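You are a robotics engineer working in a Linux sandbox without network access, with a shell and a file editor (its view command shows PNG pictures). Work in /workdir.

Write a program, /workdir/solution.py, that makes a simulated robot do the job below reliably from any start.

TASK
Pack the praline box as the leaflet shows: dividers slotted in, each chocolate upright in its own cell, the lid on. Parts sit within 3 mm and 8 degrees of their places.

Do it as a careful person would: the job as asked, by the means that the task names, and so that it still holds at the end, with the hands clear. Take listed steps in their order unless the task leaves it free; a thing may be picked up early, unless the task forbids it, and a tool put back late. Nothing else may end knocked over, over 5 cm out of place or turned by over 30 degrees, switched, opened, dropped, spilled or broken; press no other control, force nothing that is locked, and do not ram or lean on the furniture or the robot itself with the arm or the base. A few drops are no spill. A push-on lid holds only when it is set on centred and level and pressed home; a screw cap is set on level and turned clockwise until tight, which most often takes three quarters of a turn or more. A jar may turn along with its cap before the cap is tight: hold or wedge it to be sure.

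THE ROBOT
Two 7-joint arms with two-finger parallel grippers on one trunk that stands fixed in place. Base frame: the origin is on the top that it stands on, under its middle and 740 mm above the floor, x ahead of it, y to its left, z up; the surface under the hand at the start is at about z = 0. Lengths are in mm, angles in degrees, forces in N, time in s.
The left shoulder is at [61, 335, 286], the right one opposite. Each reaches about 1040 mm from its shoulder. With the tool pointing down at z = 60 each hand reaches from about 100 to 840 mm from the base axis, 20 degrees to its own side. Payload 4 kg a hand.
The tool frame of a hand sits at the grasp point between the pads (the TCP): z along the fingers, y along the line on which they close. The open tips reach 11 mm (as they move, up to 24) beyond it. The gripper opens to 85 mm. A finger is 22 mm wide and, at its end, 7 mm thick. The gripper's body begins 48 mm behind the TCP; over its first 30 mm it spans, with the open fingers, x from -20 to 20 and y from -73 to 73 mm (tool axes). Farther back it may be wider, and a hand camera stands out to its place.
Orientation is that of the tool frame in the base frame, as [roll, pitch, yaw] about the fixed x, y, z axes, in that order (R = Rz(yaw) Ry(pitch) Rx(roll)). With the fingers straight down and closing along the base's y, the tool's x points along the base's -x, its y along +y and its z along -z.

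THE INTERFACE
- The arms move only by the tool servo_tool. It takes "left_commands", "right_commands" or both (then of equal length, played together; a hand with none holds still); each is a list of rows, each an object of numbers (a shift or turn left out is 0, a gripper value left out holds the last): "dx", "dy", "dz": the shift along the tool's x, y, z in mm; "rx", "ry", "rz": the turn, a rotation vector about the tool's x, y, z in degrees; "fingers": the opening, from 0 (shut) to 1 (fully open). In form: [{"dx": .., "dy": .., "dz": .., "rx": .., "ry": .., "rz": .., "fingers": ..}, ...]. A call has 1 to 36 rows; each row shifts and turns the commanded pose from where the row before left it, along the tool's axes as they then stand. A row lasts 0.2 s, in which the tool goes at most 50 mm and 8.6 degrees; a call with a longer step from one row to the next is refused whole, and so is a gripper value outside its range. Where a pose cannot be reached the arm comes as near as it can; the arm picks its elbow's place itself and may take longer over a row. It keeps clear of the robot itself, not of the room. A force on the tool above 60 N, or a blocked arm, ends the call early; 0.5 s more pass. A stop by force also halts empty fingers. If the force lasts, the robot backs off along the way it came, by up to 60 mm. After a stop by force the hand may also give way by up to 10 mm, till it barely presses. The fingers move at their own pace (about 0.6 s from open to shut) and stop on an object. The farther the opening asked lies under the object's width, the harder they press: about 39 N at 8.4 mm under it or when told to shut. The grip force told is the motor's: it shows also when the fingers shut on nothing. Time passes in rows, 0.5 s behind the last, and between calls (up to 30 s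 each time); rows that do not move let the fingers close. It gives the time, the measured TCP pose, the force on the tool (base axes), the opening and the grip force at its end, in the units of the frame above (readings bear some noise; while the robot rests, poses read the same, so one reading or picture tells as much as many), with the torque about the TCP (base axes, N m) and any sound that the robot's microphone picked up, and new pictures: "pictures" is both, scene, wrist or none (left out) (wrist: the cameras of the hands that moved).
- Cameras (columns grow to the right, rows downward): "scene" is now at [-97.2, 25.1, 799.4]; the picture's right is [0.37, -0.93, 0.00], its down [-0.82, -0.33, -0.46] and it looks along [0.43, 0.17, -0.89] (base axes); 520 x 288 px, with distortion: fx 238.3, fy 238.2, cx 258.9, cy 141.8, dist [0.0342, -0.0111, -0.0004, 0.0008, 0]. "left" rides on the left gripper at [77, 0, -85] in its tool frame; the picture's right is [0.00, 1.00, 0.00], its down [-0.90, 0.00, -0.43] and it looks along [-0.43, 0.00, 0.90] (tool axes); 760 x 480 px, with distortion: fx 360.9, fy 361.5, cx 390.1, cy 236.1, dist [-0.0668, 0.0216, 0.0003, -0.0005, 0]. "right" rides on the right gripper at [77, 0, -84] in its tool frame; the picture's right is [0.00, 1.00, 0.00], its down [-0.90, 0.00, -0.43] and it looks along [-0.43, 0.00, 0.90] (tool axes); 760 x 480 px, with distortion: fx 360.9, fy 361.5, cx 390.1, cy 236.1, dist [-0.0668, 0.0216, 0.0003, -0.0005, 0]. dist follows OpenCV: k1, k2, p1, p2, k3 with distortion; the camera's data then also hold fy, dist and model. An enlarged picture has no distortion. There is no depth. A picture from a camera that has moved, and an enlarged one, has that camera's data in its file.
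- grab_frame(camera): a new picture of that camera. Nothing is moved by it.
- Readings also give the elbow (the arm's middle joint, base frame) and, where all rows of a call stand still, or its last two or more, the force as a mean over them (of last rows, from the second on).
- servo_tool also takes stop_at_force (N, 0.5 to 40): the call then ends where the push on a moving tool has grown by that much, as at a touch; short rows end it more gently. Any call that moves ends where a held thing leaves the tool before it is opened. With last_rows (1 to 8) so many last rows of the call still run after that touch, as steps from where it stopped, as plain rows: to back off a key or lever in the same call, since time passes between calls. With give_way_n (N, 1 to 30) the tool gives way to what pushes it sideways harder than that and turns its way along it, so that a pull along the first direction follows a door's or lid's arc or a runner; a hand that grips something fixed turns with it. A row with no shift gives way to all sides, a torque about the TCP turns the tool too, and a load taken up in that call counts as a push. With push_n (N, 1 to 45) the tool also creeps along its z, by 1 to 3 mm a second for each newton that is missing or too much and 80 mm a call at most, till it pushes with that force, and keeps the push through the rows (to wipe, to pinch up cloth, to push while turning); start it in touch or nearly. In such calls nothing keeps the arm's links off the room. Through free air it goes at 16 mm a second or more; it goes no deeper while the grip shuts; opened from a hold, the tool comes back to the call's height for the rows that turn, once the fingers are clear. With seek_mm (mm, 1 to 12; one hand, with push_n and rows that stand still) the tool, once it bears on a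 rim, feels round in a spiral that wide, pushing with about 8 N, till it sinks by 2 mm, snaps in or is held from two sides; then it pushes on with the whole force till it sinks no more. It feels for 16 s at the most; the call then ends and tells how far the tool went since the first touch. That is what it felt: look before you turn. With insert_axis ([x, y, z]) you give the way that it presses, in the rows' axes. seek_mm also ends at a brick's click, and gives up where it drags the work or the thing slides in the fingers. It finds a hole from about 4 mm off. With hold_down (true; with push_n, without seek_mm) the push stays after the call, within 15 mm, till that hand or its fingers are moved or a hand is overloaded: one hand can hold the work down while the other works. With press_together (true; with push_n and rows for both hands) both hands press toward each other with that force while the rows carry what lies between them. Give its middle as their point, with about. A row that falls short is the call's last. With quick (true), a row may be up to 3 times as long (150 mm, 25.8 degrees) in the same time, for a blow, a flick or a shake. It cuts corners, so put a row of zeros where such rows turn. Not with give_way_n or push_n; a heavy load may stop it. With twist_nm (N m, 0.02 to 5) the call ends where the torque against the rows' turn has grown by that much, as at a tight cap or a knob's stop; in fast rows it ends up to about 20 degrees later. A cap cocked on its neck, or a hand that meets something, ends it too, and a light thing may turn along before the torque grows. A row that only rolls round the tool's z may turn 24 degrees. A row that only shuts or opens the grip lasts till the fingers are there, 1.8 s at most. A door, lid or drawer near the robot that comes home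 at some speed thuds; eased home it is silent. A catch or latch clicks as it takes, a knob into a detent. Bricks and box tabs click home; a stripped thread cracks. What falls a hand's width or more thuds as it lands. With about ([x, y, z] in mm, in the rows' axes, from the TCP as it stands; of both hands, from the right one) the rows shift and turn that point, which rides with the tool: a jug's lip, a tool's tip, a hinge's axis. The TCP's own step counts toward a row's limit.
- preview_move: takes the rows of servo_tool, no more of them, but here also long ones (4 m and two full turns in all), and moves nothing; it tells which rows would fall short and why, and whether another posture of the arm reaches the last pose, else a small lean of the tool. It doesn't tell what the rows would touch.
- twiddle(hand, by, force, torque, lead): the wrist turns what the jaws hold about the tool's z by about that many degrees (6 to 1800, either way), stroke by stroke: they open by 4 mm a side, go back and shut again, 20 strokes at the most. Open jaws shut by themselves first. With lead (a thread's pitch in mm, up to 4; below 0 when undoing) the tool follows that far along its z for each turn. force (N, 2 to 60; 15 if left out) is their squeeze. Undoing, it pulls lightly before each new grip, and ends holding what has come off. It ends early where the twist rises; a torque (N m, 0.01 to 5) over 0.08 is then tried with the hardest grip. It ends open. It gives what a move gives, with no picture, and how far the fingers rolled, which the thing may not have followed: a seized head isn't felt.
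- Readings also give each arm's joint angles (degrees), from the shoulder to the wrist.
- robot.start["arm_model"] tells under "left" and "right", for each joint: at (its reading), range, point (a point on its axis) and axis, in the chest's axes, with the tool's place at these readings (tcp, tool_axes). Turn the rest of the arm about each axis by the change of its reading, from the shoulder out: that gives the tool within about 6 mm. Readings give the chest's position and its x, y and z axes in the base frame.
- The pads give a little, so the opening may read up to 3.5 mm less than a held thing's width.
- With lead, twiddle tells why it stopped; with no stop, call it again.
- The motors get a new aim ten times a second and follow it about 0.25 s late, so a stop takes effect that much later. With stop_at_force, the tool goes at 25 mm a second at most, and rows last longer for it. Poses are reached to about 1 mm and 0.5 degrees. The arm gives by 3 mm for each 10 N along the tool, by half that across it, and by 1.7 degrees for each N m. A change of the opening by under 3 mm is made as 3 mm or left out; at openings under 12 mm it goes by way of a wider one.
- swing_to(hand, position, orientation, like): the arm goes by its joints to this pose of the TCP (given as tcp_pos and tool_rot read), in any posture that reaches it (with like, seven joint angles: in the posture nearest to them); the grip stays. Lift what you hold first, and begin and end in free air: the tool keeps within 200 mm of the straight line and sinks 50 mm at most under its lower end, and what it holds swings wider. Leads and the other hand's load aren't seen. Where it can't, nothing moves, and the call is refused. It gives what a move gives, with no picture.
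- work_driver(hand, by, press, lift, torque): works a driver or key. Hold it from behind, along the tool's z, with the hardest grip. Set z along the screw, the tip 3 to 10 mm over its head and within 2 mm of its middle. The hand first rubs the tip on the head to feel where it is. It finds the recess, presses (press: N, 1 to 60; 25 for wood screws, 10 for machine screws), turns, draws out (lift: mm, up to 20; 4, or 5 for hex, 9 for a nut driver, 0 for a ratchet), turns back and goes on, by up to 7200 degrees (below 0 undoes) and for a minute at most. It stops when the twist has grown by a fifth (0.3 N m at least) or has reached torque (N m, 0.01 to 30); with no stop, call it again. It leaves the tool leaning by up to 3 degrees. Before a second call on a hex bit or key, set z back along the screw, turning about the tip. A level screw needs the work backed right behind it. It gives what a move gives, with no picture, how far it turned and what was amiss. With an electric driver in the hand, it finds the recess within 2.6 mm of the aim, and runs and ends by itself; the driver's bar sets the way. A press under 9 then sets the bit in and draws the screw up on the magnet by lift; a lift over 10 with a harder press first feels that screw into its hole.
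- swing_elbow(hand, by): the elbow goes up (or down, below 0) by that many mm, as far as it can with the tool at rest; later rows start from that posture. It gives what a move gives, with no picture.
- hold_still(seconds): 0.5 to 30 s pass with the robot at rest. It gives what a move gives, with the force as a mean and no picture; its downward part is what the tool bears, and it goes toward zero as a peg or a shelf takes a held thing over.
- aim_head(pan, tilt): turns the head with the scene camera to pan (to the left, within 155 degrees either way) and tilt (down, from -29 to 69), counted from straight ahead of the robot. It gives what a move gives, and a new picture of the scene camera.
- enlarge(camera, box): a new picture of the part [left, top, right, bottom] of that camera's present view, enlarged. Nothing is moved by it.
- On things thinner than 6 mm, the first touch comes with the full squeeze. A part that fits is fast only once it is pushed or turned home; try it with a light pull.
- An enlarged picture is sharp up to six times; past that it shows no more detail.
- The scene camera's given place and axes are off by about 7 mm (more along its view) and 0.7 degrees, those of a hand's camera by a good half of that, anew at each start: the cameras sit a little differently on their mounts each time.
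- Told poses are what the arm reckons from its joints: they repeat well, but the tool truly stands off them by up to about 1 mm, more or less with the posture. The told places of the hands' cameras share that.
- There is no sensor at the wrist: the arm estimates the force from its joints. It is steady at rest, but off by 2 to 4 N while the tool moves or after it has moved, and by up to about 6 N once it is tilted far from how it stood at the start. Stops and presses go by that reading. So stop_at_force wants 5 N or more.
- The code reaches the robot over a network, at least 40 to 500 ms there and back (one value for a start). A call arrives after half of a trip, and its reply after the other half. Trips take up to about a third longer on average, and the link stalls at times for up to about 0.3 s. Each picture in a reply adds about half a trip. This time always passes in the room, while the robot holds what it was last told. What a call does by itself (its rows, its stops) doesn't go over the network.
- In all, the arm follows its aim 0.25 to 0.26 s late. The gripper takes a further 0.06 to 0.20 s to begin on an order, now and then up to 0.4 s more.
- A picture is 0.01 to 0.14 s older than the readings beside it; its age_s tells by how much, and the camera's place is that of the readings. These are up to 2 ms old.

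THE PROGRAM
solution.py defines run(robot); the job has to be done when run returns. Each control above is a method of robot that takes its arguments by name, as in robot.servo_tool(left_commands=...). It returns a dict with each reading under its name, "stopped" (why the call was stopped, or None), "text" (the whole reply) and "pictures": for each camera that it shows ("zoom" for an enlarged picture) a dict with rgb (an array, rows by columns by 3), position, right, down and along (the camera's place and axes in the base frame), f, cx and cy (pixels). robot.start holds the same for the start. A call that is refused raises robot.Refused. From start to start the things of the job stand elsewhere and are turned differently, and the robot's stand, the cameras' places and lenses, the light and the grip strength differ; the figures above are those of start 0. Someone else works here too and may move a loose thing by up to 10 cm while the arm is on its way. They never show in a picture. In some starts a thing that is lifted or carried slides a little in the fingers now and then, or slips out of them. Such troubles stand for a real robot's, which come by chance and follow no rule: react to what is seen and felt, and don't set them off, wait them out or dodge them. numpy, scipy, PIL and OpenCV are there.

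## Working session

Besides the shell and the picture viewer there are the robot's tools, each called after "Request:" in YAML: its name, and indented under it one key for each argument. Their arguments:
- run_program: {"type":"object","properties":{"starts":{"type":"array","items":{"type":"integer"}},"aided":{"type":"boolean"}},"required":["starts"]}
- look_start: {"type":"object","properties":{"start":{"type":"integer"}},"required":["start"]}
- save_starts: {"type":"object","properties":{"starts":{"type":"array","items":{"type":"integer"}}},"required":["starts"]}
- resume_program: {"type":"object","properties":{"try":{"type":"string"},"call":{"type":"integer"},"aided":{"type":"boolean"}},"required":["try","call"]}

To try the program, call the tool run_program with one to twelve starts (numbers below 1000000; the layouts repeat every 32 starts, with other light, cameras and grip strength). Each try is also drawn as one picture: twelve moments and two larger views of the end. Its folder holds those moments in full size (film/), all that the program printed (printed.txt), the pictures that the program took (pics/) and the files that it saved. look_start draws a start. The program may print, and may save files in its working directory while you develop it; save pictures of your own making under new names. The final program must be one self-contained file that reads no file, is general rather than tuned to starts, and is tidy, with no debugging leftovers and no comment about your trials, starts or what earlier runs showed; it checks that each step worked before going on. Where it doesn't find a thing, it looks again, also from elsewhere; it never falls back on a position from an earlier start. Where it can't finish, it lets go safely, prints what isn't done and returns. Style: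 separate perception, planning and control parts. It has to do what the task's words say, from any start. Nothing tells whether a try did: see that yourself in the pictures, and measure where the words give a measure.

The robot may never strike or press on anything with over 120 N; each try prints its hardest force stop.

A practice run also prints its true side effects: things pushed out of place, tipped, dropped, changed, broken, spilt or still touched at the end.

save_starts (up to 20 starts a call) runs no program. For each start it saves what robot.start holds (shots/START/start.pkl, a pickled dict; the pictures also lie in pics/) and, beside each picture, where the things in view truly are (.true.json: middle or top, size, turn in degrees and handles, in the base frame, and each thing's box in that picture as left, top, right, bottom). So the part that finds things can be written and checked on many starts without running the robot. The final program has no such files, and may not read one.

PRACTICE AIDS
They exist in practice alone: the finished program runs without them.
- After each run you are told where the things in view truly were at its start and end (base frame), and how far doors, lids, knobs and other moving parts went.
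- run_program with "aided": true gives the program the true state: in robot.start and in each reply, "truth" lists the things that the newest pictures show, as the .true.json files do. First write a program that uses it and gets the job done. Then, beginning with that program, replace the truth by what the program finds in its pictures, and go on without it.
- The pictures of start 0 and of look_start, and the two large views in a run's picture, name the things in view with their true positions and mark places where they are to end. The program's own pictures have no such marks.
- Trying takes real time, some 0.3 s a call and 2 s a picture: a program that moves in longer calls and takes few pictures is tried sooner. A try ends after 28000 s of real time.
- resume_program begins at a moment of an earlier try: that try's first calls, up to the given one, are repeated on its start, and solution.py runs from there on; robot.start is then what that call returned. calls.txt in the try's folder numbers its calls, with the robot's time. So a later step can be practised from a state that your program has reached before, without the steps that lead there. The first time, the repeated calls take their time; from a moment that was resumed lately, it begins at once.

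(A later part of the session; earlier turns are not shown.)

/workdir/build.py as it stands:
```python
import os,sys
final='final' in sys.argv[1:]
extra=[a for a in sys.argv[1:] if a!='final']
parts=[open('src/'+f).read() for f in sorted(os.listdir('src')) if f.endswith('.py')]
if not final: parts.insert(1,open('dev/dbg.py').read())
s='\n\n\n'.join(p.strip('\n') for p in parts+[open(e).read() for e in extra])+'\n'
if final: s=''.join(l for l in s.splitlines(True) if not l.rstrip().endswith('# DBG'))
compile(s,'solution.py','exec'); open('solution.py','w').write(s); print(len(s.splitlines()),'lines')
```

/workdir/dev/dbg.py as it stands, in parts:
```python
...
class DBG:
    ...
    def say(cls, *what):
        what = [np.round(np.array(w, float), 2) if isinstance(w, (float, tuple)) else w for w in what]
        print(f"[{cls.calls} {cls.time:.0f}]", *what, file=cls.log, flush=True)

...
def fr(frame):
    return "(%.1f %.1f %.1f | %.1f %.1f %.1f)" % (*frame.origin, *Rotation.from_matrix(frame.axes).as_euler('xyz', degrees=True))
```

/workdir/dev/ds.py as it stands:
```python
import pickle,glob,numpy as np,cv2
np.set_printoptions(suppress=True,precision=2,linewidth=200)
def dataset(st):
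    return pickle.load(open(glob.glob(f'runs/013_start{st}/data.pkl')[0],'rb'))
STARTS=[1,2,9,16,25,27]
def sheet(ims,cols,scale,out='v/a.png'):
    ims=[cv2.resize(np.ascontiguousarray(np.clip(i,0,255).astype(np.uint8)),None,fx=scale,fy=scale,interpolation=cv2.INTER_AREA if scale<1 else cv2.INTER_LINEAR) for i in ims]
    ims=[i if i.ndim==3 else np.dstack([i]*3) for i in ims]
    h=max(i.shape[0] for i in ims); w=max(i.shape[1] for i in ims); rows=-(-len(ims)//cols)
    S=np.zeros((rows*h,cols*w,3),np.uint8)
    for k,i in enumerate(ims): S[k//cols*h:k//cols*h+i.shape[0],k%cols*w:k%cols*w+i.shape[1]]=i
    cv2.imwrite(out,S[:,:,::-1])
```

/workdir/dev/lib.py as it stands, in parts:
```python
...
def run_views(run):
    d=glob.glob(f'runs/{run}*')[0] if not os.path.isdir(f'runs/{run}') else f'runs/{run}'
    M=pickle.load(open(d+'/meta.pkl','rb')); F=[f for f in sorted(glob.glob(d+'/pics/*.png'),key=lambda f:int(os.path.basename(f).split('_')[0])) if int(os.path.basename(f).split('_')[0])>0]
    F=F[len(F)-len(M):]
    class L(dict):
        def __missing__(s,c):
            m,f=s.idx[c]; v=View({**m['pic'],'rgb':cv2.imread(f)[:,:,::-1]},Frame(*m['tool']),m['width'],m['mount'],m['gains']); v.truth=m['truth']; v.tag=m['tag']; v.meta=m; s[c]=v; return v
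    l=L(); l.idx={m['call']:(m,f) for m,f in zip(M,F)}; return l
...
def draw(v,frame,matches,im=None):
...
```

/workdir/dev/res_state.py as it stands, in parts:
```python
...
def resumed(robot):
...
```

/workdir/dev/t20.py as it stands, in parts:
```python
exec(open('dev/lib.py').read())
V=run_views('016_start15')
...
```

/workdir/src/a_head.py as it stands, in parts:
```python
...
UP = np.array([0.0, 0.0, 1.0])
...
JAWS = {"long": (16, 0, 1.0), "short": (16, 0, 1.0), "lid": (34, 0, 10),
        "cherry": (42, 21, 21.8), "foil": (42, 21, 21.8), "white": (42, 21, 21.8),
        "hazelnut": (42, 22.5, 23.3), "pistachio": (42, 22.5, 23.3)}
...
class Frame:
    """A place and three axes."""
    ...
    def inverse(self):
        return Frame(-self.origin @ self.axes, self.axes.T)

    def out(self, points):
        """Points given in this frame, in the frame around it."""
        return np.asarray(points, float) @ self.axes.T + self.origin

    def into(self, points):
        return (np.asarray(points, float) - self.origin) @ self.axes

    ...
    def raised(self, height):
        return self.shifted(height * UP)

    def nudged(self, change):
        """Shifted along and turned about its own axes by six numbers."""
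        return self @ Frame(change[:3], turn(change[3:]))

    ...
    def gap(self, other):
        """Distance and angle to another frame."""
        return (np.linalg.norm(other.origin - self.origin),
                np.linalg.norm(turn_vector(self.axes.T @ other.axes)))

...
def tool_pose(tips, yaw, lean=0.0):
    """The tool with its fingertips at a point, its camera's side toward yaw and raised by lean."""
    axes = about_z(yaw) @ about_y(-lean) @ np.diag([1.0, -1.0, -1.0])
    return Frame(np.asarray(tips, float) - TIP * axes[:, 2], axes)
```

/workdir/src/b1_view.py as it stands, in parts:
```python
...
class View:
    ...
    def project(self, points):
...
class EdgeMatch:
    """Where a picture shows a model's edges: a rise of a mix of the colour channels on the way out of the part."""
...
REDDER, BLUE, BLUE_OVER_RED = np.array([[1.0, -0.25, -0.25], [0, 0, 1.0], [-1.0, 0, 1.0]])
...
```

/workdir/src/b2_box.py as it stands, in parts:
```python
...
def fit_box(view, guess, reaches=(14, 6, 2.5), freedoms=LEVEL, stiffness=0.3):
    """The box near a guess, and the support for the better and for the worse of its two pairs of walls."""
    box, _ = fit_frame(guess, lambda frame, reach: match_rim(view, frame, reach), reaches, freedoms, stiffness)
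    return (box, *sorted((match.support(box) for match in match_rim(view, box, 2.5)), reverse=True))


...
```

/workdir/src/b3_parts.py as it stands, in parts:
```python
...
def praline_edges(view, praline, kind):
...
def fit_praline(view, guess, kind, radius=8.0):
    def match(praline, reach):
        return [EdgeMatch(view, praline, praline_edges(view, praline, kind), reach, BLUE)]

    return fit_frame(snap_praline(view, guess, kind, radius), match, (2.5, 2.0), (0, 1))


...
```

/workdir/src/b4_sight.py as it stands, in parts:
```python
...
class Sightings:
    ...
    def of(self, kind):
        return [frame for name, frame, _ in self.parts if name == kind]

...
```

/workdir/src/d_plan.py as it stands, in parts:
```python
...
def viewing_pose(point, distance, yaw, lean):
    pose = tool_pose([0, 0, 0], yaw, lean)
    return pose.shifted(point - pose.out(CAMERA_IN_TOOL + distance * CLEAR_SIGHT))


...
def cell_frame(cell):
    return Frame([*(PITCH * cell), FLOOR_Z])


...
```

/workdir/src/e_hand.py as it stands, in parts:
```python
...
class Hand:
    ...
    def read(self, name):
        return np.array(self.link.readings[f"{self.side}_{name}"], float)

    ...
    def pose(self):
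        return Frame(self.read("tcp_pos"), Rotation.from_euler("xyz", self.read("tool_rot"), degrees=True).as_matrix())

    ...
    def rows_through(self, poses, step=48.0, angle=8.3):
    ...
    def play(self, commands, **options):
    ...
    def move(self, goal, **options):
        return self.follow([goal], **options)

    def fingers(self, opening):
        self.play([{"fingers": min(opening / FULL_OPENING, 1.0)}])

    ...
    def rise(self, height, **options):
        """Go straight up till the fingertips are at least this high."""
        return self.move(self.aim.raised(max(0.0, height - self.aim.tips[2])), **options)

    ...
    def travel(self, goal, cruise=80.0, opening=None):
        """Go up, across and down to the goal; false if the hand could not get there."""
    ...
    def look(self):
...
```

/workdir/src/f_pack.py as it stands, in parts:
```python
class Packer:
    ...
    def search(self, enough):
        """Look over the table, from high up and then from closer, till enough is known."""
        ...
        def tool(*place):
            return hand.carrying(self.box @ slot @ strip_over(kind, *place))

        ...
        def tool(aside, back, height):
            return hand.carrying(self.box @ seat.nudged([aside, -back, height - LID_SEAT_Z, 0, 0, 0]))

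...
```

```bash
cd /workdir; grep -E "held|down|END|grip|SETB" runs/017_start15/log.txt | cut -c1-170; head -3 runs/017_start15/calls.txt; ls runs/017_start15/pics | head -3
```

```text
[129 207]   grip 25.9 18.1 (-0.9 0.1 36.4 | 180.0 0.1 0.3) [ 0.1 -1.4 -1.1]
[130 207]   held (0.5 -1.5 0.0 | 0.0 0.0 0.0) 0.79 25.9 TRUE 361 -603 16 y81 t0
[135 215]   down False (0.4 0.7 5.5 | 0.1 0.0 0.2) 25.6 [-0.7 -1.3  0.7]
[142 219] END 0 foil [0. 0.] [0.26 2.29 0.  ] 1.0 0.92 (328.5 -215.2 0.0 | 0.0 0.0 -0.1) TRUE [-1. -2.  0.] t0
[146 229] END 90 foil [0. 0.] [0.87 2.14 0.  ] 0.92 0.94 (327.4 -215.6 0.0 | 0.0 0.0 -0.0) TRUE [-1. -2.  0.] t0
[149 238] END -90 foil [0. 0.] [0.8 5.6 0. ] 0.38 0.94 (329.0 -214.8 0.0 | 0.0 0.0 -0.1) TRUE [-1. -2.  0.] t0
[157 249]   grip 27.6 16.2 (1.5 0.1 35.4 | -179.8 5.3 -0.3) [ 1.7 -1.5 -2.8]
[158 249]   held (-0.0 0.1 0.0 | 0.0 0.0 0.0) 0.97 27.6 TRUE 331 -446 16 y121 t0
[161 254]   down False (0.1 0.8 7.6 | -0.1 -0.1 -0.1) 27.6 [-1.2 -3.3 -1.1]
[168 258] END 0 hazelnut [0. 1.] [-0.59 -0.68  0.  ] 0.44 0.95 (328.1 -213.9 0.0 | 0.0 0.0 -0.1) TRUE [1.  0.6 0. ] t0
[170 262] END 90 hazelnut [0. 1.] [ 1.65 -0.92  0.  ] 0.92 0.74 (327.9 -213.7 0.0 | 0.0 0.0 -0.3) TRUE [1.  0.6 0. ] t0
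[173 270] END -90 hazelnut [0. 1.] [ 1.84 -0.39  0.  ] 0.77 0.88 (326.9 -214.7 0.0 | 0.0 0.0 0.2) TRUE [1.  0.6 0. ] t0
[183 285]   grip 27.1 17.5 (0.5 0.3 35.1 | 180.0 5.1 0.1) [-0.5 -2.1 -0.8]
[184 285]   held (-0.0 -0.2 0.0 | 0.0 0.0 0.0) 1.0 27.1 TRUE 346 -524 16 y41 t0
[187 291]   down False (-0.6 1.2 7.9 | -0.0 0.1 0.1) 27.1 [ 0.8  0.9 -0.9]
[194 294] END 0 hazelnut [ 0. -1.] [1.07 2.02 0.  ] 0.6 0.98 (327.7 -214.7 0.0 | 0.0 0.0 0.0) TRUE [0.  2.4 0. ] t0
[196 298] END 90 hazelnut [ 0. -1.] [1.64 1.67 0.  ] 0.83 0.88 (327.4 -214.5 0.0 | 0.0 0.0 0.2) TRUE [0.  2.4 0. ] t0
[199 305] END -90 hazelnut [ 0. -1.] [1.66 6.21 0.  ] 0.29 0.69 (327.0 -215.4 0.0 | 0.0 0.0 -0.1) TRUE [0.  2.4 0. ] t0
[208 320] SETBACK pistachio the fingers closed on nothing
[222 341]   grip 27.1 17.6 (-0.6 0.3 36.1 | 180.0 -0.2 0.0) [-1.4 -0.6  0. ]
[223 341]   held (-0.0 -0.0 0.0 | 0.0 0.0 0.0) 0.94 27.1 TRUE 282 -618 16 y-40 t0
[227 349]   down False (-0.9 0.5 6.6 | 0.2 -0.0 0.0) 27.1 [ 0.5 -1.3 -1.3]
[234 352] END 0 pistachio [1. 0.] [0.25 0.03 0.  ] 0.6 0.5 (328.1 -213.8 0.0 | 0.0 0.0 -0.1) TRUE [0.6 0.  0. ] t0
[236 356] END 90 pistachio [1. 0.] [1.3  0.79 0.  ] 0.85 0.37 (328.1 -214.5 0.0 | 0.0 0.0 -0.6) TRUE [0.6 0.  0. ] t0
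[239 365] END -90 pistachio [1. 0.] [0.52 0.04 0.  ] 0.83 0.37 (326.7 -214.6 0.0 | 0.0 0.0 0.2) TRUE [0.6 0.  0. ] t0
[249 382]   grip 26.8 17.8 (3.2 0.4 37.3 | 179.9 10.1 -0.2) [-1.  -0.9  0.9]
[250 382]   held (0.5 -0.1 0.0 | 0.0 0.0 0.0) 0.69 26.8 TRUE 190 -650 16 y-159 t0
[254 390]   down False (-0.4 0.9 6.6 | -0.1 0.3 -0.1) 26.8 [-1.  -1.4  0. ]
[261 393] END 0 pistachio [-1.  0.] [-0.33  0.26  0.  ] 0.52 0.95 (328.0 -214.5 0.0 | 0.0 0.0 -0.0) TRUE [0.4 0.  0. ] t0
[264 398] END 90 pistachio [-1.  0.] [0.84 0.82 0.  ] 0.77 0.93 (328.3 -215.0 0.0 | 0.0 0.0 -0.1) TRUE [0.4 0.  0. ] t0
[267 406] END -90 pistachio [-1.  0.] [ 0.71 -0.04  0.  ] 0.83 0.92 (326.7 -214.7 0.0 | 0.0 0.0 -0.0) TRUE [0.4 0.  0. ] t0
[275 422]   grip 25.9 16.0 (2.5 -0.1 35.5 | 180.0 5.3 0.2) [ 0.  -1.1 -1.4]
[276 422]   held (-0.3 -0.1 0.0 | 0.0 0.0 0.0) 0.82 25.9 TRUE 267 -539 16 y1 t0
[279 429]   down False (-0.2 -0.6 8.0 | 0.1 -0.1 0.3) 25.9 [ 1.  -1.7 -0.3]
[286 433] END 0 white [1. 1.] [ 0.61 -0.85  0.  ] 0.48 0.69 (328.8 -215.1 0.0 | 0.0 0.0 -0.1) TRUE [ 1.6 -0.4  0. ] t0
[288 437] END 90 white [1. 1.] [ 0.87 -1.06  0.  ] 0.92 0.49 (328.4 -214.8 0.0 | 0.0 0.0 -0.5) TRUE [ 1.6 -0.4  0. ] t0
[291 445] END -90 white [1. 1.] [ 0.87 -0.97  0.  ] 0.92 0.66 (327.4 -215.4 0.0 | 0.0 0.0 0.1) TRUE [ 1.6 -0.4  0. ] t0
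[301 463]   grip 25.2 16.2 (4.0 -1.1 37.8 | 179.8 9.9 -0.4) [-0.2 -0.2  0.4]
[302 463]   held (-0.5 -0.8 0.0 | 0.0 0.0 0.0) 0.76 25.2 TRUE 198 -552 16 y161 t0
[305 470]   down False (-1.2 1.0 6.6 | -0.1 0.3 -0.3) 25.2 [ 0.1 -0.7 -1.6]
[313 475] END 0 white [-1. -1.] [ 1.46 -0.    0.  ] 0.52 1.0 (329.2 -215.3 0.0 | 0.0 0.0 -0.2) TRUE [2.4 1.4 0. ] t0
[315 479] END 90 white [-1. -1.] [ 2.63 -0.07  0.  ] 0.94 0.66 (329.0 -215.6 0.0 | 0.0 0.0 -0.1) TRUE [2.4 1.4 0. ] t0
[318 486] END -90 white [-1. -1.] [ 1.28 -5.12  0.  ] 0.46 0.54 (327.8 -216.9 0.0 | 0.0 0.0 -0.3) TRUE [2.4 1.4 0. ] t0
[325 496]   grip 25.6 14.4 (4.4 -0.5 35.6 | -179.9 9.7 -0.1) [ 1.  -1.8 -2. ]
[326 496]   held (-0.5 -0.5 0.0 | 0.0 0.0 0.0) 0.88 25.6 TRUE 252 -461 16 y-79 t0
[329 501]   down False (0.2 0.2 8.0 | 0.1 -0.1 -0.2) 25.6 [-0.4 -1.5 -2.4]
[336 506] END 0 cherry [ 1. -1.] [3.01 0.41 0.  ] 0.75 0.74 (328.3 -215.8 0.0 | 0.0 0.0 -0.1) TRUE [ 2.6 -1.6  0. ] t0
[339 511] END 90 cherry [ 1. -1.] [3.52 0.12 0.  ] 0.56 0.66 (328.9 -215.8 0.0 | 0.0 0.0 0.3) TRUE [ 2.6 -1.6  0. ] t0
[341 517] END -90 cherry [ 1. -1.] [3.24 0.61 0.  ] 0.67 1.0 (328.1 -215.8 0.0 | 0.0 0.0 -0.2) TRUE [ 2.6 -1.6  0. ] t0
[349 533]   grip 25.6 16.3 (8.0 -0.3 34.7 | 179.8 20.0 -0.1) [ 0.3 -0.7 -2. ]
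[350 533]   held (0.0 -0.9 0.0 | 0.0 0.0 0.0) 0.74 25.6 TRUE 184 -474 16 y-119 t0
[353 539]   down False (-0.5 0.3 9.3 | 0.1 0.2 -0.0) 25.6 [-1.4 -2.1  0.2]
[360 543] END 0 cherry [-1.  1.] [ 0.7  -0.28  0.  ] 0.81 0.84 (328.1 -214.1 0.0 | 0.0 0.0 -0.3) TRUE [1.4 1.6 0. ] t0
[362 547] END 90 cherry [-1.  1.] [ 1.46 -0.44  0.  ] 0.98 0.93 (327.9 -214.0 0.0 | 0.0 0.0 -0.3) TRUE [1.4 1.6 0. ] t0
[365 555] END -90 cherry [-1.  1.] [1.5  0.21 0.  ] 1.0 1.0 (326.9 -214.5 0.0 | 0.0 0.0 -0.1) TRUE [1.4 1.6 0. ] t0
1 1.2 s servo_tool
2 1.9 s servo_tool
3 8.0 s swing_to
142_right.json
142_right.png
145_right.json
```

```bash
cd /workdir; cat > dev/t21.py <<'E'
exec(open('dev/lib.py').read())
import re
V=run_views('017_start15')
L=open('runs/017_start15/log.txt').read().splitlines()
ims=[]
def pf(s):
    a=[float(x) for x in s.replace('|',' ').split()]; return Frame(a[:3],Rotation.from_euler('xyz',a[3:],degrees=True).as_matrix())
keys=sorted(V.idx)
for l in L:
    if ' X ' in l:
        c=int(l[1:].split()[0]); kind=l.split()[3]; cell=np.array(re.search(r'\] X \w+ \[(.*?)\]',l).group(1).split(),float); yaw=float(re.search(r'\] (-?[\d.]+) \(',l).group(1))
        part,box=[pf(s) for s in re.findall(r'\((.*?)\)',l)]
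        goal=cell_frame(cell).nudged([0,0,0,0,0,yaw]); i=keys.index(c); row=[]
        print(kind,cell,yaw,'lean %.0f'%V[c].tool.lean,'planned',(box@goal).into(part.origin))
        for j,cc in enumerate(keys[i-1:i+6]):
            v=V[cc]; b,s1,s2=fit_box(v,box)
            g=(v.tool@V[c].tool.inverse()@part) if j<2 else box@goal
            p,s=fit_praline(v,g,kind,4)
            print('   ',cc,'box',(box@goal).into((b@goal).origin)[:2],'%.2f'%s2,' pral-box',(b@goal).into(p.origin),'pral',(box@goal).into(p.origin)[:2],'%.2f'%s,'tool',(box@goal).into(v.tool.tips),v.width)
            if 1<=j<=5:
                im=draw(v,p,[EdgeMatch(v,p,praline_edges(v,p,kind),2,BLUE)]); u=v.project(p.out(11*UP)).astype(int); ims.append(im[max(0,u[1]-70):u[1]+70,u[0]-70:u[0]+70])
sheet(ims[:30],10,1.4)
E
python3 dev/t21.py
```

```text
foil [0. 0.] 155.0 lean -0 planned [0.33 0.71 5.5 ]Traceback (most recent call last):
  File "/workdir/dev/t21.py", line 19, in <module>
    print('   ',cc,'box',(box@goal).into((b@goal).origin)[:2],'%.2f'%s2,' pral-box',(b@goal).into(p.origin),'pral',(box@goal).into(p.origin)[:2],'%.2f'%s,'tool',(box@goal).into(v.tool.tips),v.width)
                                                                                                                                                                                              ^^^^^^^
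AttributeError: 'View' object has no attribute 'width'
```

```bash
cd /workdir; sed -i "s/,v.width)/,v.meta['width'])/" dev/t21.py; python3 dev/t21.py | sed 's/  */ /g'
```

```text
foil [0. 0.] 155.0 lean -0 planned [0.33 0.71 5.5 ]
 134 box [-0.03 0.01] 0.55 pral-box [-1.17 3.05 35.3 ] pral [-1.19 3.06] 0.53 tool [-2.18 3.45 48.7 ] 25.6
 136 box [ 0.29 -0.43] 0.71 pral-box [-0.41 2.35 5.5 ] pral [-0.12 1.92] 0.59 tool [-1.05 2.21 18.9 ] 25.6
 138 box [ 0.29 -0.32] 0.71 pral-box [-0.81 2.44 0. ] pral [-0.52 2.13] 0.65 tool [-0.96 2.26 18.8 ] 30.4
 140 box [0.07 0.09] 0.68 pral-box [-0.49 2.3 0. ] pral [-0.42 2.4 ] 0.73 tool [-1.59 2.09 39.4 ] 30.4
 142 box [-0.64 0.5 ] 0.92 pral-box [0.27 2.29 0. ] pral [-0.37 2.79] 1.00 tool [-36.48 0.49 51.18] 30.4
 146 box [0.17 1.32] 0.94 pral-box [0.87 2.14 0. ] pral [1.04 3.46] 0.92 tool [ -0.13 -35.77 50.68] 30.4
 149 box [-0.97 -0.15] 0.94 pral-box [1.41 3.74 0. ] pral [0.45 3.59] 0.40 tool [ 0.34 23.37 59.22] 30.4
hazelnut [0. 1.] 42.0 lean -5 planned [0.18 0.78 7.6 ]
 160 box [ 0.06 -0.05] 0.65 pral-box [-0.7 -1.36 35.3 ] pral [-0.64 -1.41] 0.79 tool [-0.78 -0.35 47.79] 27.6
 162 box [0.15 0.04] 0.59 pral-box [-0.28 -0.12 7.6 ] pral [-0.12 -0.08] 0.45 tool [-0.49 0.91 20.09] 27.6
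 164 box [0.47 1.23] 0.62 pral-box [ 0. -0.58 0. ] pral [0.47 0.66] 0.56 tool [-0.33 0.5 20.19] 32.4
 166 box [0.58 1.06] 0.65 pral-box [ 0.07 -0.64 0. ] pral [0.65 0.42] 0.56 tool [ 0.1 -0.12 40.09] 32.4
 168 box [0.13 0.85] 0.95 pral-box [-0.59 -0.64 0. ] pral [-0.46 0.2 ] 0.40 tool [-30.37 0.61 55.5 ] 32.4
 170 box [0.26 0.99] 0.74 pral-box [ 1.65 -0.91 -0. ] pral [1.91 0.07] 0.92 tool [ -0.25 -42.3 46.09] 32.4
 173 box [-1.49 1.23] 0.88 pral-box [ 1.84 -0.39 0. ] pral [0.34 0.85] 0.77 tool [ 1.15 41.89 45.91] 32.4
hazelnut [ 0. -1.] 42.0 lean -5 planned [-0.58 1.19 7.9 ]
 186 box [0. 0.01] 0.43 pral-box [-1.7 0.74 35.49] pral [-1.7 0.75] 0.86 tool [-2.53 1.65 47.68] 27.1
 188 box [ 0.13 -0.15] 0.82 pral-box [-5.71 0.07 7.9 ] pral [-5.58 -0.13] 0.29 tool [-2.06 1.72 20.09] 27.1
 190 box [ 0.2 -0.1] 0.88 pral-box [0.76 2.35 0. ] pral [0.94 2.26] 0.52 tool [-2.12 1.5 19.99] 31.2
 192 box [-0.07 0.05] 0.46 pral-box [0.31 1.87 0. ] pral [0.24 1.92] 0.65 tool [-1.79 1.37 39.69] 31.2
 194 box [-0.52 -0.12] 0.98 pral-box [1.07 2.02 0. ] pral [0.54 1.9 ] 0.60 tool [-22.31 0.78 59.11] 31.2
 196 box [-0.45 0.11] 0.88 pral-box [1.64 1.68 0. ] pral [1.17 1.79] 0.85 tool [ -1.04 -42.06 46.38] 31.2
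 199 box [-1.64 -0.04] 0.69 pral-box [1.82 3.01 0. ] pral [0.17 2.97] 0.42 tool [-0.45 23.35 58.83] 31.2
pistachio [1. 0.] 0.0 lean 0 planned [-0.9 0.4 6.6]
 226 box [ 0.01 -0.05] 0.57 pral-box [-2.46 0.49 36.5 ] pral [-2.45 0.43] 0.75 tool [-2.88 0.78 49.6 ] 27.1
 228 box [-0.13 -0.27] 0.37 pral-box [-0.71 0.96 6.6 ] pral [-0.85 0.69] 0.20 tool [-1.42 0.68 19.7 ] 27.1
 230 box [-0.19 -0.36] 0.37 pral-box [-0.62 0.66 0. ] pral [-0.82 0.3 ] 0.50 tool [-1.38 0.68 19.8 ] 31.9
 232 box [-0.03 -0.5 ] 0.44 pral-box [-0.94 0.74 0. ] pral [-0.97 0.24] 0.38 tool [-0.98 1.08 41. ] 31.9
 234 box [-0.31 0.19] 0.50 pral-box [0.25 0.03 0. ] pral [-0.06 0.23] 0.60 tool [-30.58 0.38 56.5 ] 31.9
 236 box [-0.32 -0.87] 0.37 pral-box [1.29 0.77 0. ] pral [ 0.98 -0.11] 0.85 tool [ -0.37 -41.84 46.88] 31.9
 239 box [-1.68 -0.34] 0.37 pral-box [0.52 0.04 0. ] pral [-1.16 -0.29] 0.83 tool [ 0.11 42.1 46.49] 31.9
pistachio [-1. 0.] 25.0 lean -10 planned [-0.47 0.88 6.6 ]
 253 box [-0.06 -0.02] 0.47 pral-box [-0.99 0.93 36.19] pral [-1.05 0.91] 0.77 tool [-2.37 1.74 50.87] 26.8
 255 box [-0.4 0.75] 0.54 pral-box [0.02 0.01 6.6 ] pral [-0.38 0.76] 0.49 tool [-1.69 1.44 21.28] 26.8
 257 box [-0.33 0.67] 0.64 pral-box [-0.36 -0.08 0. ] pral [-0.69 0.59] 0.33 tool [-1.69 1.44 21.38] 30.8
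 259 box [-0.29 0.34] 0.68 pral-box [-0.04 0.03 0. ] pral [-0.32 0.37] 0.54 tool [-1.01 1.15 40.87] 30.8
 261 box [-0.22 0.01] 0.95 pral-box [-0.33 0.26 0. ] pral [-0.55 0.27] 0.52 tool [-13.56 0.73 62.5 ] 30.8
 264 box [-0.11 -0.5 ] 0.93 pral-box [0.84 0.81 0. ] pral [0.72 0.31] 0.77 tool [ -0.12 -47.49 41.09] 30.8
 267 box [-1.52 0.41] 0.92 pral-box [ 0.71 -0.04 0. ] pral [-0.8 0.37] 0.83 tool [ 0.1 42.37 45.12] 30.8
white [1. 1.] 42.0 lean -5 planned [-0.19 -0.53 8. ]
 278 box [-0. 0.05] 0.62 pral-box [-0.01 -3.07 35.5 ] pral [-0.01 -3.02] 0.34 tool [ 0.15 -0.19 48.1 ] 25.9
 280 box [0.46 0.21] 0.24 pral-box [ 0.81 -3.04 8. ] pral [ 1.27 -2.83] 0.26 tool [ 0.42 -0.51 20.59] 25.9
 282 box [ 0.28 -1.08] 0.15 pral-box [-0.86 -0.87 0. ] pral [-0.59 -1.95] 0.46 tool [ 0.17 0.05 20.3 ] 29.5
 284 box [ 0.18 -0.9 ] 0.66 pral-box [-0.88 -0.97 0. ] pral [-0.69 -1.87] 0.58 tool [ 0.87 -0.41 40.4 ] 30.0
 286 box [-0.33 -1.33] 0.69 pral-box [ 0.61 -0.85 0. ] pral [ 0.29 -2.18] 0.46 tool [-30.49 -1.05 55.6 ] 30.0
 288 box [-0.4 -1.34] 0.49 pral-box [ 0.87 -1.07 0. ] pral [ 0.46 -2.41] 0.92 tool [ -0.01 -42.92 46.11] 30.0
 291 box [-1.65 -0.33] 0.66 pral-box [ 0.87 -0.97 0. ] pral [-0.78 -1.3 ] 0.92 tool [-0.72 42.4 46.31] 30.0
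white [-1. -1.] 42.0 lean -10 planned [-1.11 1.03 6.6 ]
 304 box [0.04 0.04] 0.89 pral-box [-0.01 0.28 36.41] pral [0.02 0.32] 0.56 tool [-0.43 1.35 51.57] 25.2
 306 box [-0.24 0.1 ] 0.88 pral-box [-0.41 -0.48 6.6 ] pral [-0.65 -0.39] 0.32 tool [-0.5 0.79 21.76] 25.2
 308 box [-0.26 0.09] 0.85 pral-box [ 2.08 -0.03 -0. ] pral [1.82 0.06] 0.35 tool [-0.15 0.74 21.96] 30.0
 310 box [-0.15 0.07] 1.00 pral-box [ 1.64 -0.09 0. ] pral [ 1.48 -0.03] 0.52 tool [ 0.46 0.62 41.16] 30.4
 313 box [ 0.11 -0.16] 1.00 pral-box [ 1.46 -0. 0. ] pral [ 1.57 -0.16] 0.52 tool [-14.01 1.1 62.5 ] 30.4
 315 box [-0.29 -0.28] 0.66 pral-box [ 2.62 -0.07 0. ] pral [ 2.33 -0.35] 0.94 tool [ -0.87 -41.36 46.89] 30.4
 318 box [-2.03 -0.23] 0.54 pral-box [ 1.3 -5.11 0. ] pral [-0.75 -5.35] 0.44 tool [-0. 13.29 60.95] 30.4
cherry [ 1. -1.] -42.0 lean -10 planned [0.24 0.26 8. ]
 328 box [-0.01 0.03] 0.64 pral-box [-0.82 -0.63 36.09] pral [-0.83 -0.6 ] 0.45 tool [-0.99 0.75 49.02] 25.6
 330 box [-0.09 0.15] 0.10 pral-box [2.29 1.58 8. ] pral [2.2 1.72] 0.47 tool [ 1.14 0.2 20.92] 25.6
 332 box [ 0.65 -0.28] 0.10 pral-box [4.28 0.39 0. ] pral [4.93 0.13] 0.31 tool [ 0.17 -0.15 21.03] 30.0
 334 box [0.35 0.05] 0.21 pral-box [1.72 0.4 0. ] pral [2.06 0.47] 0.46 tool [ 1.81 0.1 40.42] 30.4
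 336 box [-0.57 0.69] 0.74 pral-box [3.02 0.42 0. ] pral [2.45 1.12] 0.73 tool [-36.39 0.1 50.88] 30.4
 339 box [-0.03 1.55] 0.66 pral-box [ 3.44 -0. 0. ] pral [3.41 1.58] 0.50 tool [ 0.71 -30.22 55.6 ] 30.4
 341 box [-0.67 0.4 ] 1.00 pral-box [3.23 0.6 0. ] pral [2.56 1.01] 0.67 tool [ 0.07 30.34 55.6 ] 30.4
cherry [-1. 1.] 42.0 lean -20 planned [-0.5 0.27 9.3 ]
 352 box [ 0.01 -0.06] 0.34 pral-box [ 0.52 -0.74 35.9 ] pral [ 0.52 -0.8 ] 0.63 tool [-0.12 0.8 49.01] 25.6
 354 box [-0.53 0.39] 0.34 pral-box [ 1.56 -2.29 9.3 ] pral [ 1.03 -1.89] 0.46 tool [-0.4 0.71 22.41] 25.6
 356 box [0.1 1.62] 0.44 pral-box [ 0.41 -0.62 0. ] pral [0.51 1. ] 0.48 tool [-0.29 0.78 22.5 ] 30.4
 358 box [0.51 1.24] 0.47 pral-box [ 0.62 -0.77 0. ] pral [1.13 0.47] 0.50 tool [-0.09 0.99 40. ] 30.4
 360 box [0.2 0.89] 0.84 pral-box [ 0.72 -0.29 -0. ] pral [0.92 0.61] 0.79 tool [-23.1 0.6 59.33] 30.4
 362 box [0.16 1.06] 0.93 pral-box [ 1.46 -0.44 0. ] pral [1.62 0.62] 0.98 tool [ -0.72 -41.96 46.47] 30.4
 365 box [-1.14 1.39] 1.00 pral-box [1.5 0.21 0. ] pral [0.36 1.61] 1.00 tool [ 1.3 42.72 46.59] 30.4
```

View /workdir/v/a.png

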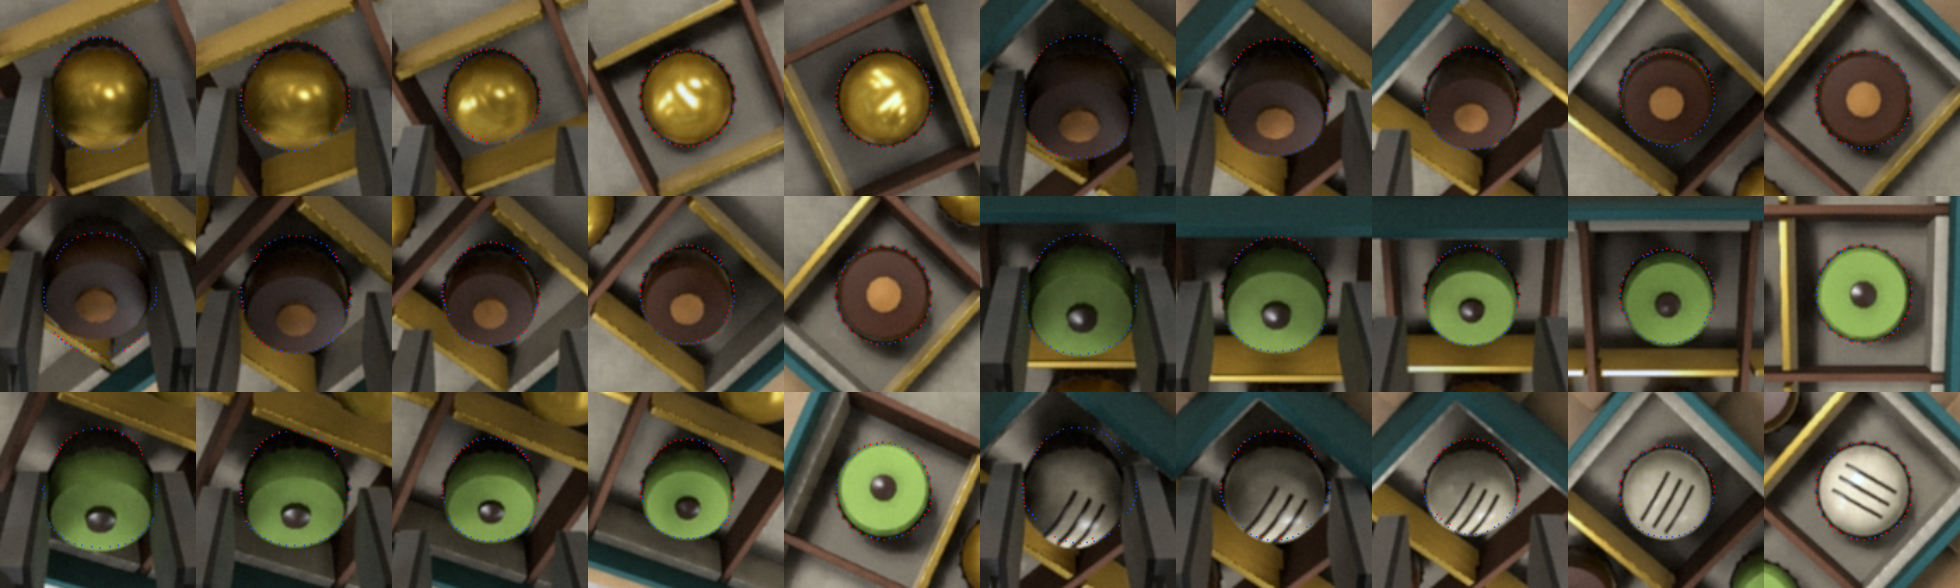

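```bash
cd /workdir; cat > dev/x13.py <<'E'
def settle(hand, goal, n=4):
    for _ in range(n):
        if np.linalg.norm(goal.tips - hand.pose.tips) < 0.35 and goal.gap(hand.pose)[1] < 0.3: break
        hand.aim = hand.pose
        hand.play([r for r, _ in hand.rows_through([goal])])
        DBG.say("   settle", fr(goal.inverse() @ hand.pose))
    hand.aim = goal


def run(robot):
    p = resumed(robot)
    hand = p.hands["right"]
    hand.travel(tool_pose([330, -520, 80], 0), opening=42)
    ref = hand.pose
    for row in [{"dx": 0.0}] * 3 + [{"fingers": 0.4}, {"fingers": 0.5}] + [{"dx": 0.3}] * 4 + [{"dy": 0.6}] * 4 + [{"dx": -1.2}] * 3 + [{"dz": 3}] * 3 + [{"dx": 0.0}] * 3:
        before = hand.pose
        hand.play([row])
        DBG.say("step", row, fr(before.inverse() @ hand.pose), fr(ref.inverse() @ hand.pose))
    hand.aim = hand.pose
    for kind in ("foil", "hazelnut", "white"):
        part = p.sightings.of(kind)[0]
        part = Frame(part.origin)
        for depth, lift in ((13, 0), (13, 6), (13, 6), (13, 6), (13, 9), (9, 0), (9, 10), (9, 10), (9, 10)):
            V = viewing_pose(part.out(11 * UP), 165, 0, 14)
            hand.travel(V, cruise=45, opening=42)
            p0, s0 = fit_praline(hand.look(), part, kind, 5)
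            g = p0 @ tool_pose([0, 0, depth], 0)
            hand.travel(g.raised(25), cruise=45)
            hand.move(g, step=6)
            settle(hand, g)
            hand.fingers(JAWS[kind][1] + (2 if depth < 12 else 0))
            t0, w, f = hand.pose, hand.width, hand.read("grasp_force")
            ph, sh = fit_praline(hand.look(), p0, kind, 2.5)
            if lift:
                hand.move(g.raised(40)); hand.move(g.raised(lift), step=6)
                settle(hand, g.raised(lift))
            t1, w1 = hand.pose, hand.width
            hand.fingers(hand.width + 4.5)
            t2 = hand.pose
            hand.rise(45, step=8)
            hand.travel(V, cruise=45, opening=42)
            part, s1 = fit_praline(hand.look(), p0, kind, 5)
            DBG.say("R", kind, depth, lift, "w", w, w1, f, "held-p0", (ph.origin - p0.origin)[:2], sh, "tool-p0", (t0.tips - p0.origin)[:2], "moved", t1.tips - t0.tips, (t2.tips - t1.tips)[:2],
                    "NET", (part.origin - p0.origin - t1.tips + t0.tips)[:2], "vs tool", (part.origin - t1.tips)[:2], s0, s1)
E
python3 build.py dev/res_state.py dev/x13.py
```

```text
1505 lines
```

Request:
resume_program:
  try: "016_start15"
  call: 116
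  aided: true

```text
start 15: the program ran to its end; ended at 928 s after 619 calls; force stops 0; side effects: none; picture: runs/018_start15/film.png
truly, at the start (base frame, mm): long divider strip middle [151.0, 62.0, 22.0], turned -88.0 degrees; long divider strip middle [184.0, 63.0, 22.0], turned -88.0 degrees; short divider strip middle [217.0, 65.0, 22.0], turned -88.0 degrees; short divider strip middle [250.0, 66.0, 22.0], turned -88.0 degrees; ribboned lid middle [353.0, 70.0, 38.0], turned -88.0 degrees; cherry bonbon middle [253.0, -460.0, 16.0], turned -79.0 degrees; pistachio praline middle [282.0, -618.0, 16.0], turned -39.0 degrees; white truffle middle [267.0, -539.0, 16.0], turned 1.0 degrees; hazelnut praline middle [346.0, -524.0, 16.0], turned 41.0 degrees; foil bonbon middle [361.0, -603.0, 16.0], turned 81.0 degrees; hazelnut praline middle [331.0, -446.0, 16.0], turned 121.0 degrees; white truffle middle [199.0, -552.0, 16.0], turned 161.0 degrees; pistachio praline middle [213.0, -630.0, 16.0], turned -159.0 degrees; cherry bonbon middle [184.0, -473.0, 16.0], turned -119.0 degrees; praline leaflet middle [591.0, -171.0, 133.0], turned -85.0 degrees; praline tray middle [287.0, -535.0, 6.0], turned -79.0 degrees
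truly, at the end (base frame, mm): long divider strip middle [305.0, -215.0, 31.0], turned 90.0 degrees; long divider strip middle [349.0, -215.0, 31.0], turned 90.0 degrees; short divider strip middle [327.0, -191.0, 31.0], turned -180.0 degrees; short divider strip middle [327.0, -239.0, 31.0], turned 0.0 degrees; ribboned lid middle [353.0, 70.0, 38.0], turned -88.0 degrees; cherry bonbon middle [252.0, -459.0, 16.0], turned -79.0 degrees; pistachio praline middle [282.0, -617.0, 16.0], turned -39.0 degrees; white truffle middle [270.0, -530.0, 16.0], turned 24.0 degrees; hazelnut praline middle [346.0, -524.0, 16.0], turned 41.0 degrees; foil bonbon middle [362.0, -603.0, 16.0], turned 75.0 degrees; hazelnut praline middle [266.0, -484.0, 16.0], turned 119.0 degrees; white truffle middle [199.0, -552.0, 16.0], turned 161.0 degrees; pistachio praline middle [214.0, -630.0, 16.0], turned -159.0 degrees; cherry bonbon middle [184.0, -473.0, 16.0], turned -119.0 degrees; praline tray middle [287.0, -535.0, 6.0], turned -79.0 degrees; praline box middle [326.0, -215.0, 34.0], turned -90.0 degrees
```

```bash
cd /workdir; grep -E " step| R " runs/018_start15/log.txt | sed 's/  */ /g' | cut -c1-220; grep settle runs/018_start15/log.txt | head -20; cat runs/018_start15/printed.txt | tail -5 | cut -c1-300
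```

```text
[119 187] step {'dx': 0.0} (0.1 0.1 -0.1 | 0.1 0.0 0.0) (0.1 0.1 -0.1 | 0.1 0.0 0.0)
[120 188] step {'dx': 0.0} (0.0 0.0 0.0 | -0.1 0.0 0.0) (0.1 0.1 -0.1 | 0.0 0.0 0.0)
[121 189] step {'dx': 0.0} (0.0 0.0 0.0 | 0.0 0.0 0.0) (0.1 0.1 -0.1 | 0.0 0.0 0.0)
[122 190] step {'fingers': 0.4} (0.5 -0.2 -0.0 | 0.1 -0.0 0.1) (0.6 -0.1 -0.1 | 0.1 -0.0 0.1)
[123 192] step {'fingers': 0.5} (-0.2 0.8 0.0 | 0.0 0.0 0.0) (0.4 0.7 -0.1 | 0.1 -0.0 0.1)
[124 192] step {'dx': 0.3} (0.0 0.0 0.0 | -0.1 0.0 -0.1) (0.4 0.7 -0.1 | 0.0 0.0 0.0)
[125 193] step {'dx': 0.3} (0.0 -0.1 -0.0 | 0.1 -0.0 0.1) (0.4 0.6 -0.1 | 0.1 -0.0 0.1)
[126 194] step {'dx': 0.3} (0.0 0.0 0.0 | 0.0 0.0 0.0) (0.4 0.6 -0.1 | 0.1 -0.0 0.1)
[127 195] step {'dx': 0.3} (1.3 -0.5 0.0 | 0.0 0.0 -0.1) (1.7 0.1 -0.1 | 0.1 0.0 0.0)
[128 195] step {'dy': 0.6} (-0.2 0.9 0.1 | 0.0 0.0 0.1) (1.5 1.0 0.0 | 0.1 -0.0 0.1)
[129 196] step {'dy': 0.6} (-0.0 -0.1 0.1 | 0.0 0.0 0.0) (1.5 0.9 0.1 | 0.1 -0.0 0.1)
[130 197] step {'dy': 0.6} (-0.7 1.3 -0.9 | 0.0 0.0 0.0) (0.8 2.2 -0.8 | 0.1 -0.0 0.1)
[131 198] step {'dy': 0.6} (0.8 0.6 0.7 | 0.0 0.0 0.0) (1.6 2.8 -0.1 | 0.1 -0.0 0.1)
[132 198] step {'dx': -1.2} (-1.2 -0.3 -0.3 | 0.0 0.0 0.0) (0.4 2.5 -0.4 | 0.1 -0.0 0.1)
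[133 199] step {'dx': -1.2} (-1.7 0.0 0.0 | 0.0 0.0 0.0) (-1.3 2.5 -0.4 | 0.1 -0.0 0.1)
[134 200] step {'dx': -1.2} (-1.0 0.3 0.3 | 0.0 0.0 0.0) (-2.3 2.8 -0.1 | 0.1 -0.0 0.1)
[135 201] step {'dz': 3} (0.2 0.2 2.6 | 0.0 -0.1 -0.0) (-2.1 3.0 2.5 | 0.1 -0.1 0.1)
[136 202] step {'dz': 3} (-0.1 -0.1 3.1 | -0.0 0.1 -0.1) (-2.2 2.9 5.6 | 0.1 0.0 0.0)
[137 202] step {'dz': 3} (0.2 0.4 2.5 | 0.0 0.0 0.1) (-2.0 3.3 8.1 | 0.1 -0.0 0.1)
[138 203] step {'dx': 0.0} (0.1 -0.1 0.0 | 0.0 0.0 0.0) (-1.9 3.2 8.1 | 0.1 -0.0 0.1)
[139 204] step {'dx': 0.0} (0.0 0.0 0.0 | 0.0 0.0 0.0) (-1.9 3.2 8.1 | 0.1 -0.0 0.1)
[140 204] step {'dx': 0.0} (0.0 0.0 0.0 | 0.0 0.0 0.0) (-1.9 3.2 8.1 | 0.1 -0.0 0.1)
[155 225] R foil 13 0 w 25.6 25.6 16.9 held-p0 [-0.84 -0.41] 0.91 tool-p0 [0.05 0.16] moved [0. 0. 0.] [0. 0.] NET [ 0.09 -0.29] vs tool [ 0.04 -0.45] 1.0 1.0
[175 243] R foil 13 6 w 25.6 25.6 18.1 held-p0 [-0.97 -1.5 ] 0.81 tool-p0 [ 0.34 -0.63] moved [-0.04 0.66 6.3 ] [0. 0.] NET [-2.22 -0.97] vs tool [-2.56 -0.33] 1.0 1.0
[195 261] R foil 13 6 w 25.2 25.2 16.5 held-p0 [-1. -0.13] 0.91 tool-p0 [-0.33 0.32] moved [ 0.86 -1.24 5. ] [-0.46 0.14] NET [ 1.37 -2.28] vs tool [ 1.7 -2.6] 1.0 1.0
[216 280] R foil 13 6 w 25.6 25.2 17.9 held-p0 [-0.4 -0.78] 0.88 tool-p0 [-0.3 -0.01] moved [-0.08 0.94 6.3 ] [0.1 0. ] NET [0.95 0.01] vs tool [1.25 0.03] 1.0 1.0
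[236 299] R foil 13 9 w 25.2 25.2 16.2 held-p0 [-0.85 -0.13] 0.94 tool-p0 [0.32 0.56] moved [0. 0.36 8.5 ] [0.1 0. ] NET [-0.06 1.26] vs tool [-0.38 0.7 ] 1.0 1.0
[250 312] R foil 9 0 w 25.9 25.9 10.6 held-p0 [-0.17 -0.85] 0.94 tool-p0 [-0.05 -0.04] moved [0. 0. 0.] [0. 0.] NET [-0.29 -0.92] vs tool [-0.24 -0.88] 1.0 1.0
[270 330] R foil 9 10 w 25.9 25.9 11.5 held-p0 [-0.77 -0.41] 0.97 tool-p0 [-0.43 0.08] moved [ 0.7 0.5 10.4] [ 0. -0.1] NET [-1.56 -1.8 ] vs tool [-1.13 -1.88] 1.0 1.0
[283 342] R foil 9 10 w 26.4 26.4 12.1 held-p0 [-0.97 -0.59] 0.94 tool-p0 [ 0.05 -0.11] moved [0.1 0.3 9.7] [-0.1 0.1] NET [-0.22 -1.02] vs tool [-0.27 -0.91] 1.0 1.0
[303 360] R foil 9 10 w 25.9 25.9 11.6 held-p0 [-0.87 -0.58] 1.0 tool-p0 [-0.36 0.09] moved [1. 0.5 9. ] [0.1 0. ] NET [-0.85 2.43] vs tool [-0.5 2.34] 1.0 1.0
[326 390] R hazelnut 13 0 w 27.6 27.6 16.0 held-p0 [-0.03 -0.31] 0.94 tool-p0 [-0.37 0.05] moved [0. 0. 0.] [0. 0.] NET [ 0.03 -0.81] vs tool [ 0.4 -0.86] 1.0 1.0
[356 434] R hazelnut 13 6 w 27.6 27.6 17.2 held-p0 [ 0.09 -0.59] 0.94 tool-p0 [-0.6 0.01] moved [0.6 0.08 6.9 ] [-0.1 0. ] NET [-0.84 -0.92] vs tool [-0.24 -0.92] 1.0 1.0
[386 468] R hazelnut 13 6 w 27.6 27.6 17.6 held-p0 [0.32 0.11] 0.92 tool-p0 [-0.44 0.68] moved [ 0.12 -0.02 6.2 ] [0. 0.1] NET [-0.51 0.09] vs tool [-0.06 -0.58] 1.0 1.0
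[416 509] R hazelnut 13 6 w 22.3 22.3 0.1 held-p0 [1.48 1.92] 0.03 tool-p0 [-1.17 0.15] moved [ 1.38 -0.64 6.3 ] [-0.1 0. ] NET [ 2.06 -4.05] vs tool [ 3.23 -4.19] 1.0 0.0
[446 546] R hazelnut 13 9 w 22.3 22.3 0.1 held-p0 [1.41 0.47] 0.0 tool-p0 [-0.25 0.1 ] moved [0.64 0.56 9. ] [-0.4 -0.2] NET [-0.95 -5.25] vs tool [-0.7 -5.35] 0.0 0.0
[471 580] R hazelnut 9 0 w 24.4 24.4 0.1 held-p0 [2.03 0.94] 0.0 tool-p0 [ 0.17 -0.57] moved [0. 0. 0.] [0. 0.] NET [-0.94 -5. ] vs tool [-1.11 -4.43] 0.0 0.0
[501 633] R hazelnut 9 10 w 24.4 24.4 0.0 held-p0 [2.19 0.16] 0.0 tool-p0 [ 0.59 -0.72] moved [-0.6 0.4 10. ] [0.1 0. ] NET [-1.28 3.66] vs tool [-1.86 4.39] 0.0 0.0
[532 684] R hazelnut 9 10 w 24.4 24.4 0.1 held-p0 [2.19 1.09] 0.0 tool-p0 [ 0.4 -0.76] moved [-0.8 0.28 10. ] [ 0.16 -0.1 ] NET [-0.76 -3.09] vs tool [-1.17 -2.33] 0.0 0.0
[561 733] R hazelnut 9 10 w 24.4 24.4 0.1 held-p0 [2.03 1.25] 0.0 tool-p0 [-0.46 0.09] moved [ 0.2 -0.14 10.3 ] [0.04 0. ] NET [-2.08 5.14] vs tool [-1.62 5.05] 0.0 0.0
[582 761] R white 13 0 w 26.4 26.4 19.4 held-p0 [-0.01 0.45] 0.58 tool-p0 [-0.24 1.37] moved [0. 0. 0.] [-0.24 0.4 ] NET [-0.21 1.11] vs tool [ 0.03 -0.26] 1.0 1.0
[602 782] R white 13 6 w 25.9 25.9 16.4 held-p0 [-0.5 -1.27] 0.76 tool-p0 [-0.34 -0.17] moved [0.18 0. 6.4 ] [ 0.4 -0.1] NET [0.84 0.04] vs tool [1.18 0.21] 1.0 1.0
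[621 802] R white 13 6 w 25.9 25.9 16.5 held-p0 [-0.56 -0.4 ] 0.68 tool-p0 [-0.19 0.35] moved [0.4 0.4 7.1] [0. 0.1] NET [-0.28 2.27] vs tool [-0.09 1.92] 1.0 1.0
[643 827] R white 13 6 w 26.4 26.4 16.4 held-p0 [ 0.95 -0.92] 0.73 tool-p0 [ 0.66 -0.06] moved [-0.32 0.14 9.2 ] [-0.1 0. ] NET [0.62 4.07] vs tool [-0.04 4.13] 1.0 1.0
[665 851] R white 13 9 w 26.4 26.4 16.6 held-p0 [0.39 0.44] 0.85 tool-p0 [-0.74 1.3 ] moved [ 0.34 -1.7 10.4 ] [0.2 0.02] NET [3.73 0.71] vs tool [ 4.46 -0.6 ] 1.0 1.0
[680 867] R white 9 0 w 26.4 26.4 12.4 held-p0 [-0.08 -0.22] 0.85 tool-p0 [0.24 0.14] moved [0. 0. 0.] [-0. -0.] NET [-0.08 -0.44] vs tool [-0.32 -0.58] 1.0 1.0
[697 886] R white 9 10 w 26.4 26.4 12.3 held-p0 [-0.32 -1.05] 0.91 tool-p0 [ 0.06 -0.47] moved [-0.1 0.24 9.7 ] [0. 0.] NET [ 0.47 -1.73] vs tool [ 0.42 -1.26] 1.0 1.0
[717 906] R white 9 10 w 26.4 26.4 12.2 held-p0 [-0.01 -0.62] 0.94 tool-p0 [-0.05 -0.05] moved [0.58 0.5 9.4 ] [ 0. -0.1] NET [-3.33 2.71] vs tool [-3.28 2.76] 1.0 1.0
[735 928] R white 9 10 w 26.8 26.8 13.4 held-p0 [-0.97 -0.21] 0.82 tool-p0 [-0.1 0.34] moved [ 0. -0.1 9.5] [0.1 0. ] NET [-0.88 2.57] vs tool [-0.78 2.23] 1.0 1.0
[160 230]    settle (0.3 0.9 0.2 | 0.0 0.1 -0.2)
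[161 231]    settle (-0.5 -0.6 -0.6 | -0.0 0.1 0.3)
[162 231]    settle (0.6 -0.3 0.2 | 0.2 -0.4 -0.2)
[163 232]    settle (0.2 0.6 0.3 | 0.0 0.1 0.3)
[168 237]    settle (0.2 -0.3 -0.5 | -0.1 -0.1 -0.1)
[169 238]    settle (0.2 -0.2 -0.5 | -0.1 -0.1 -0.1)
[170 239]    settle (-0.4 0.6 0.8 | 0.2 0.6 -0.1)
[171 239]    settle (0.3 -0.1 -0.2 | -0.1 0.0 -0.1)
[180 248]    settle (0.5 0.3 -0.2 | 0.3 -0.2 0.1)
[181 249]    settle (0.0 -0.5 0.0 | -0.4 0.1 -0.4)
[182 250]    settle (0.0 0.4 -0.1 | 0.2 0.2 0.3)
[183 250]    settle (-0.2 -0.5 0.1 | 0.4 -0.3 -0.2)
[188 255]    settle (0.7 1.2 -0.9 | 0.2 0.2 -0.2)
[189 255]    settle (-0.1 -0.5 0.6 | 0.2 0.2 0.3)
[190 256]    settle (-0.3 -0.8 -0.4 | -0.2 0.0 0.3)
[191 257]    settle (0.5 0.8 1.0 | -0.2 0.0 -0.2)
[201 267]    settle (0.4 0.3 0.1 | 0.1 0.0 -0.2)
[202 267]    settle (0.3 0.4 0.3 | -0.4 -0.1 0.3)
[203 268]    settle (-0.2 0.3 -0.9 | 0.1 0.1 0.3)
[204 269]    settle (-0.3 0.1 0.4 | 0.1 0.1 -0.3)
```

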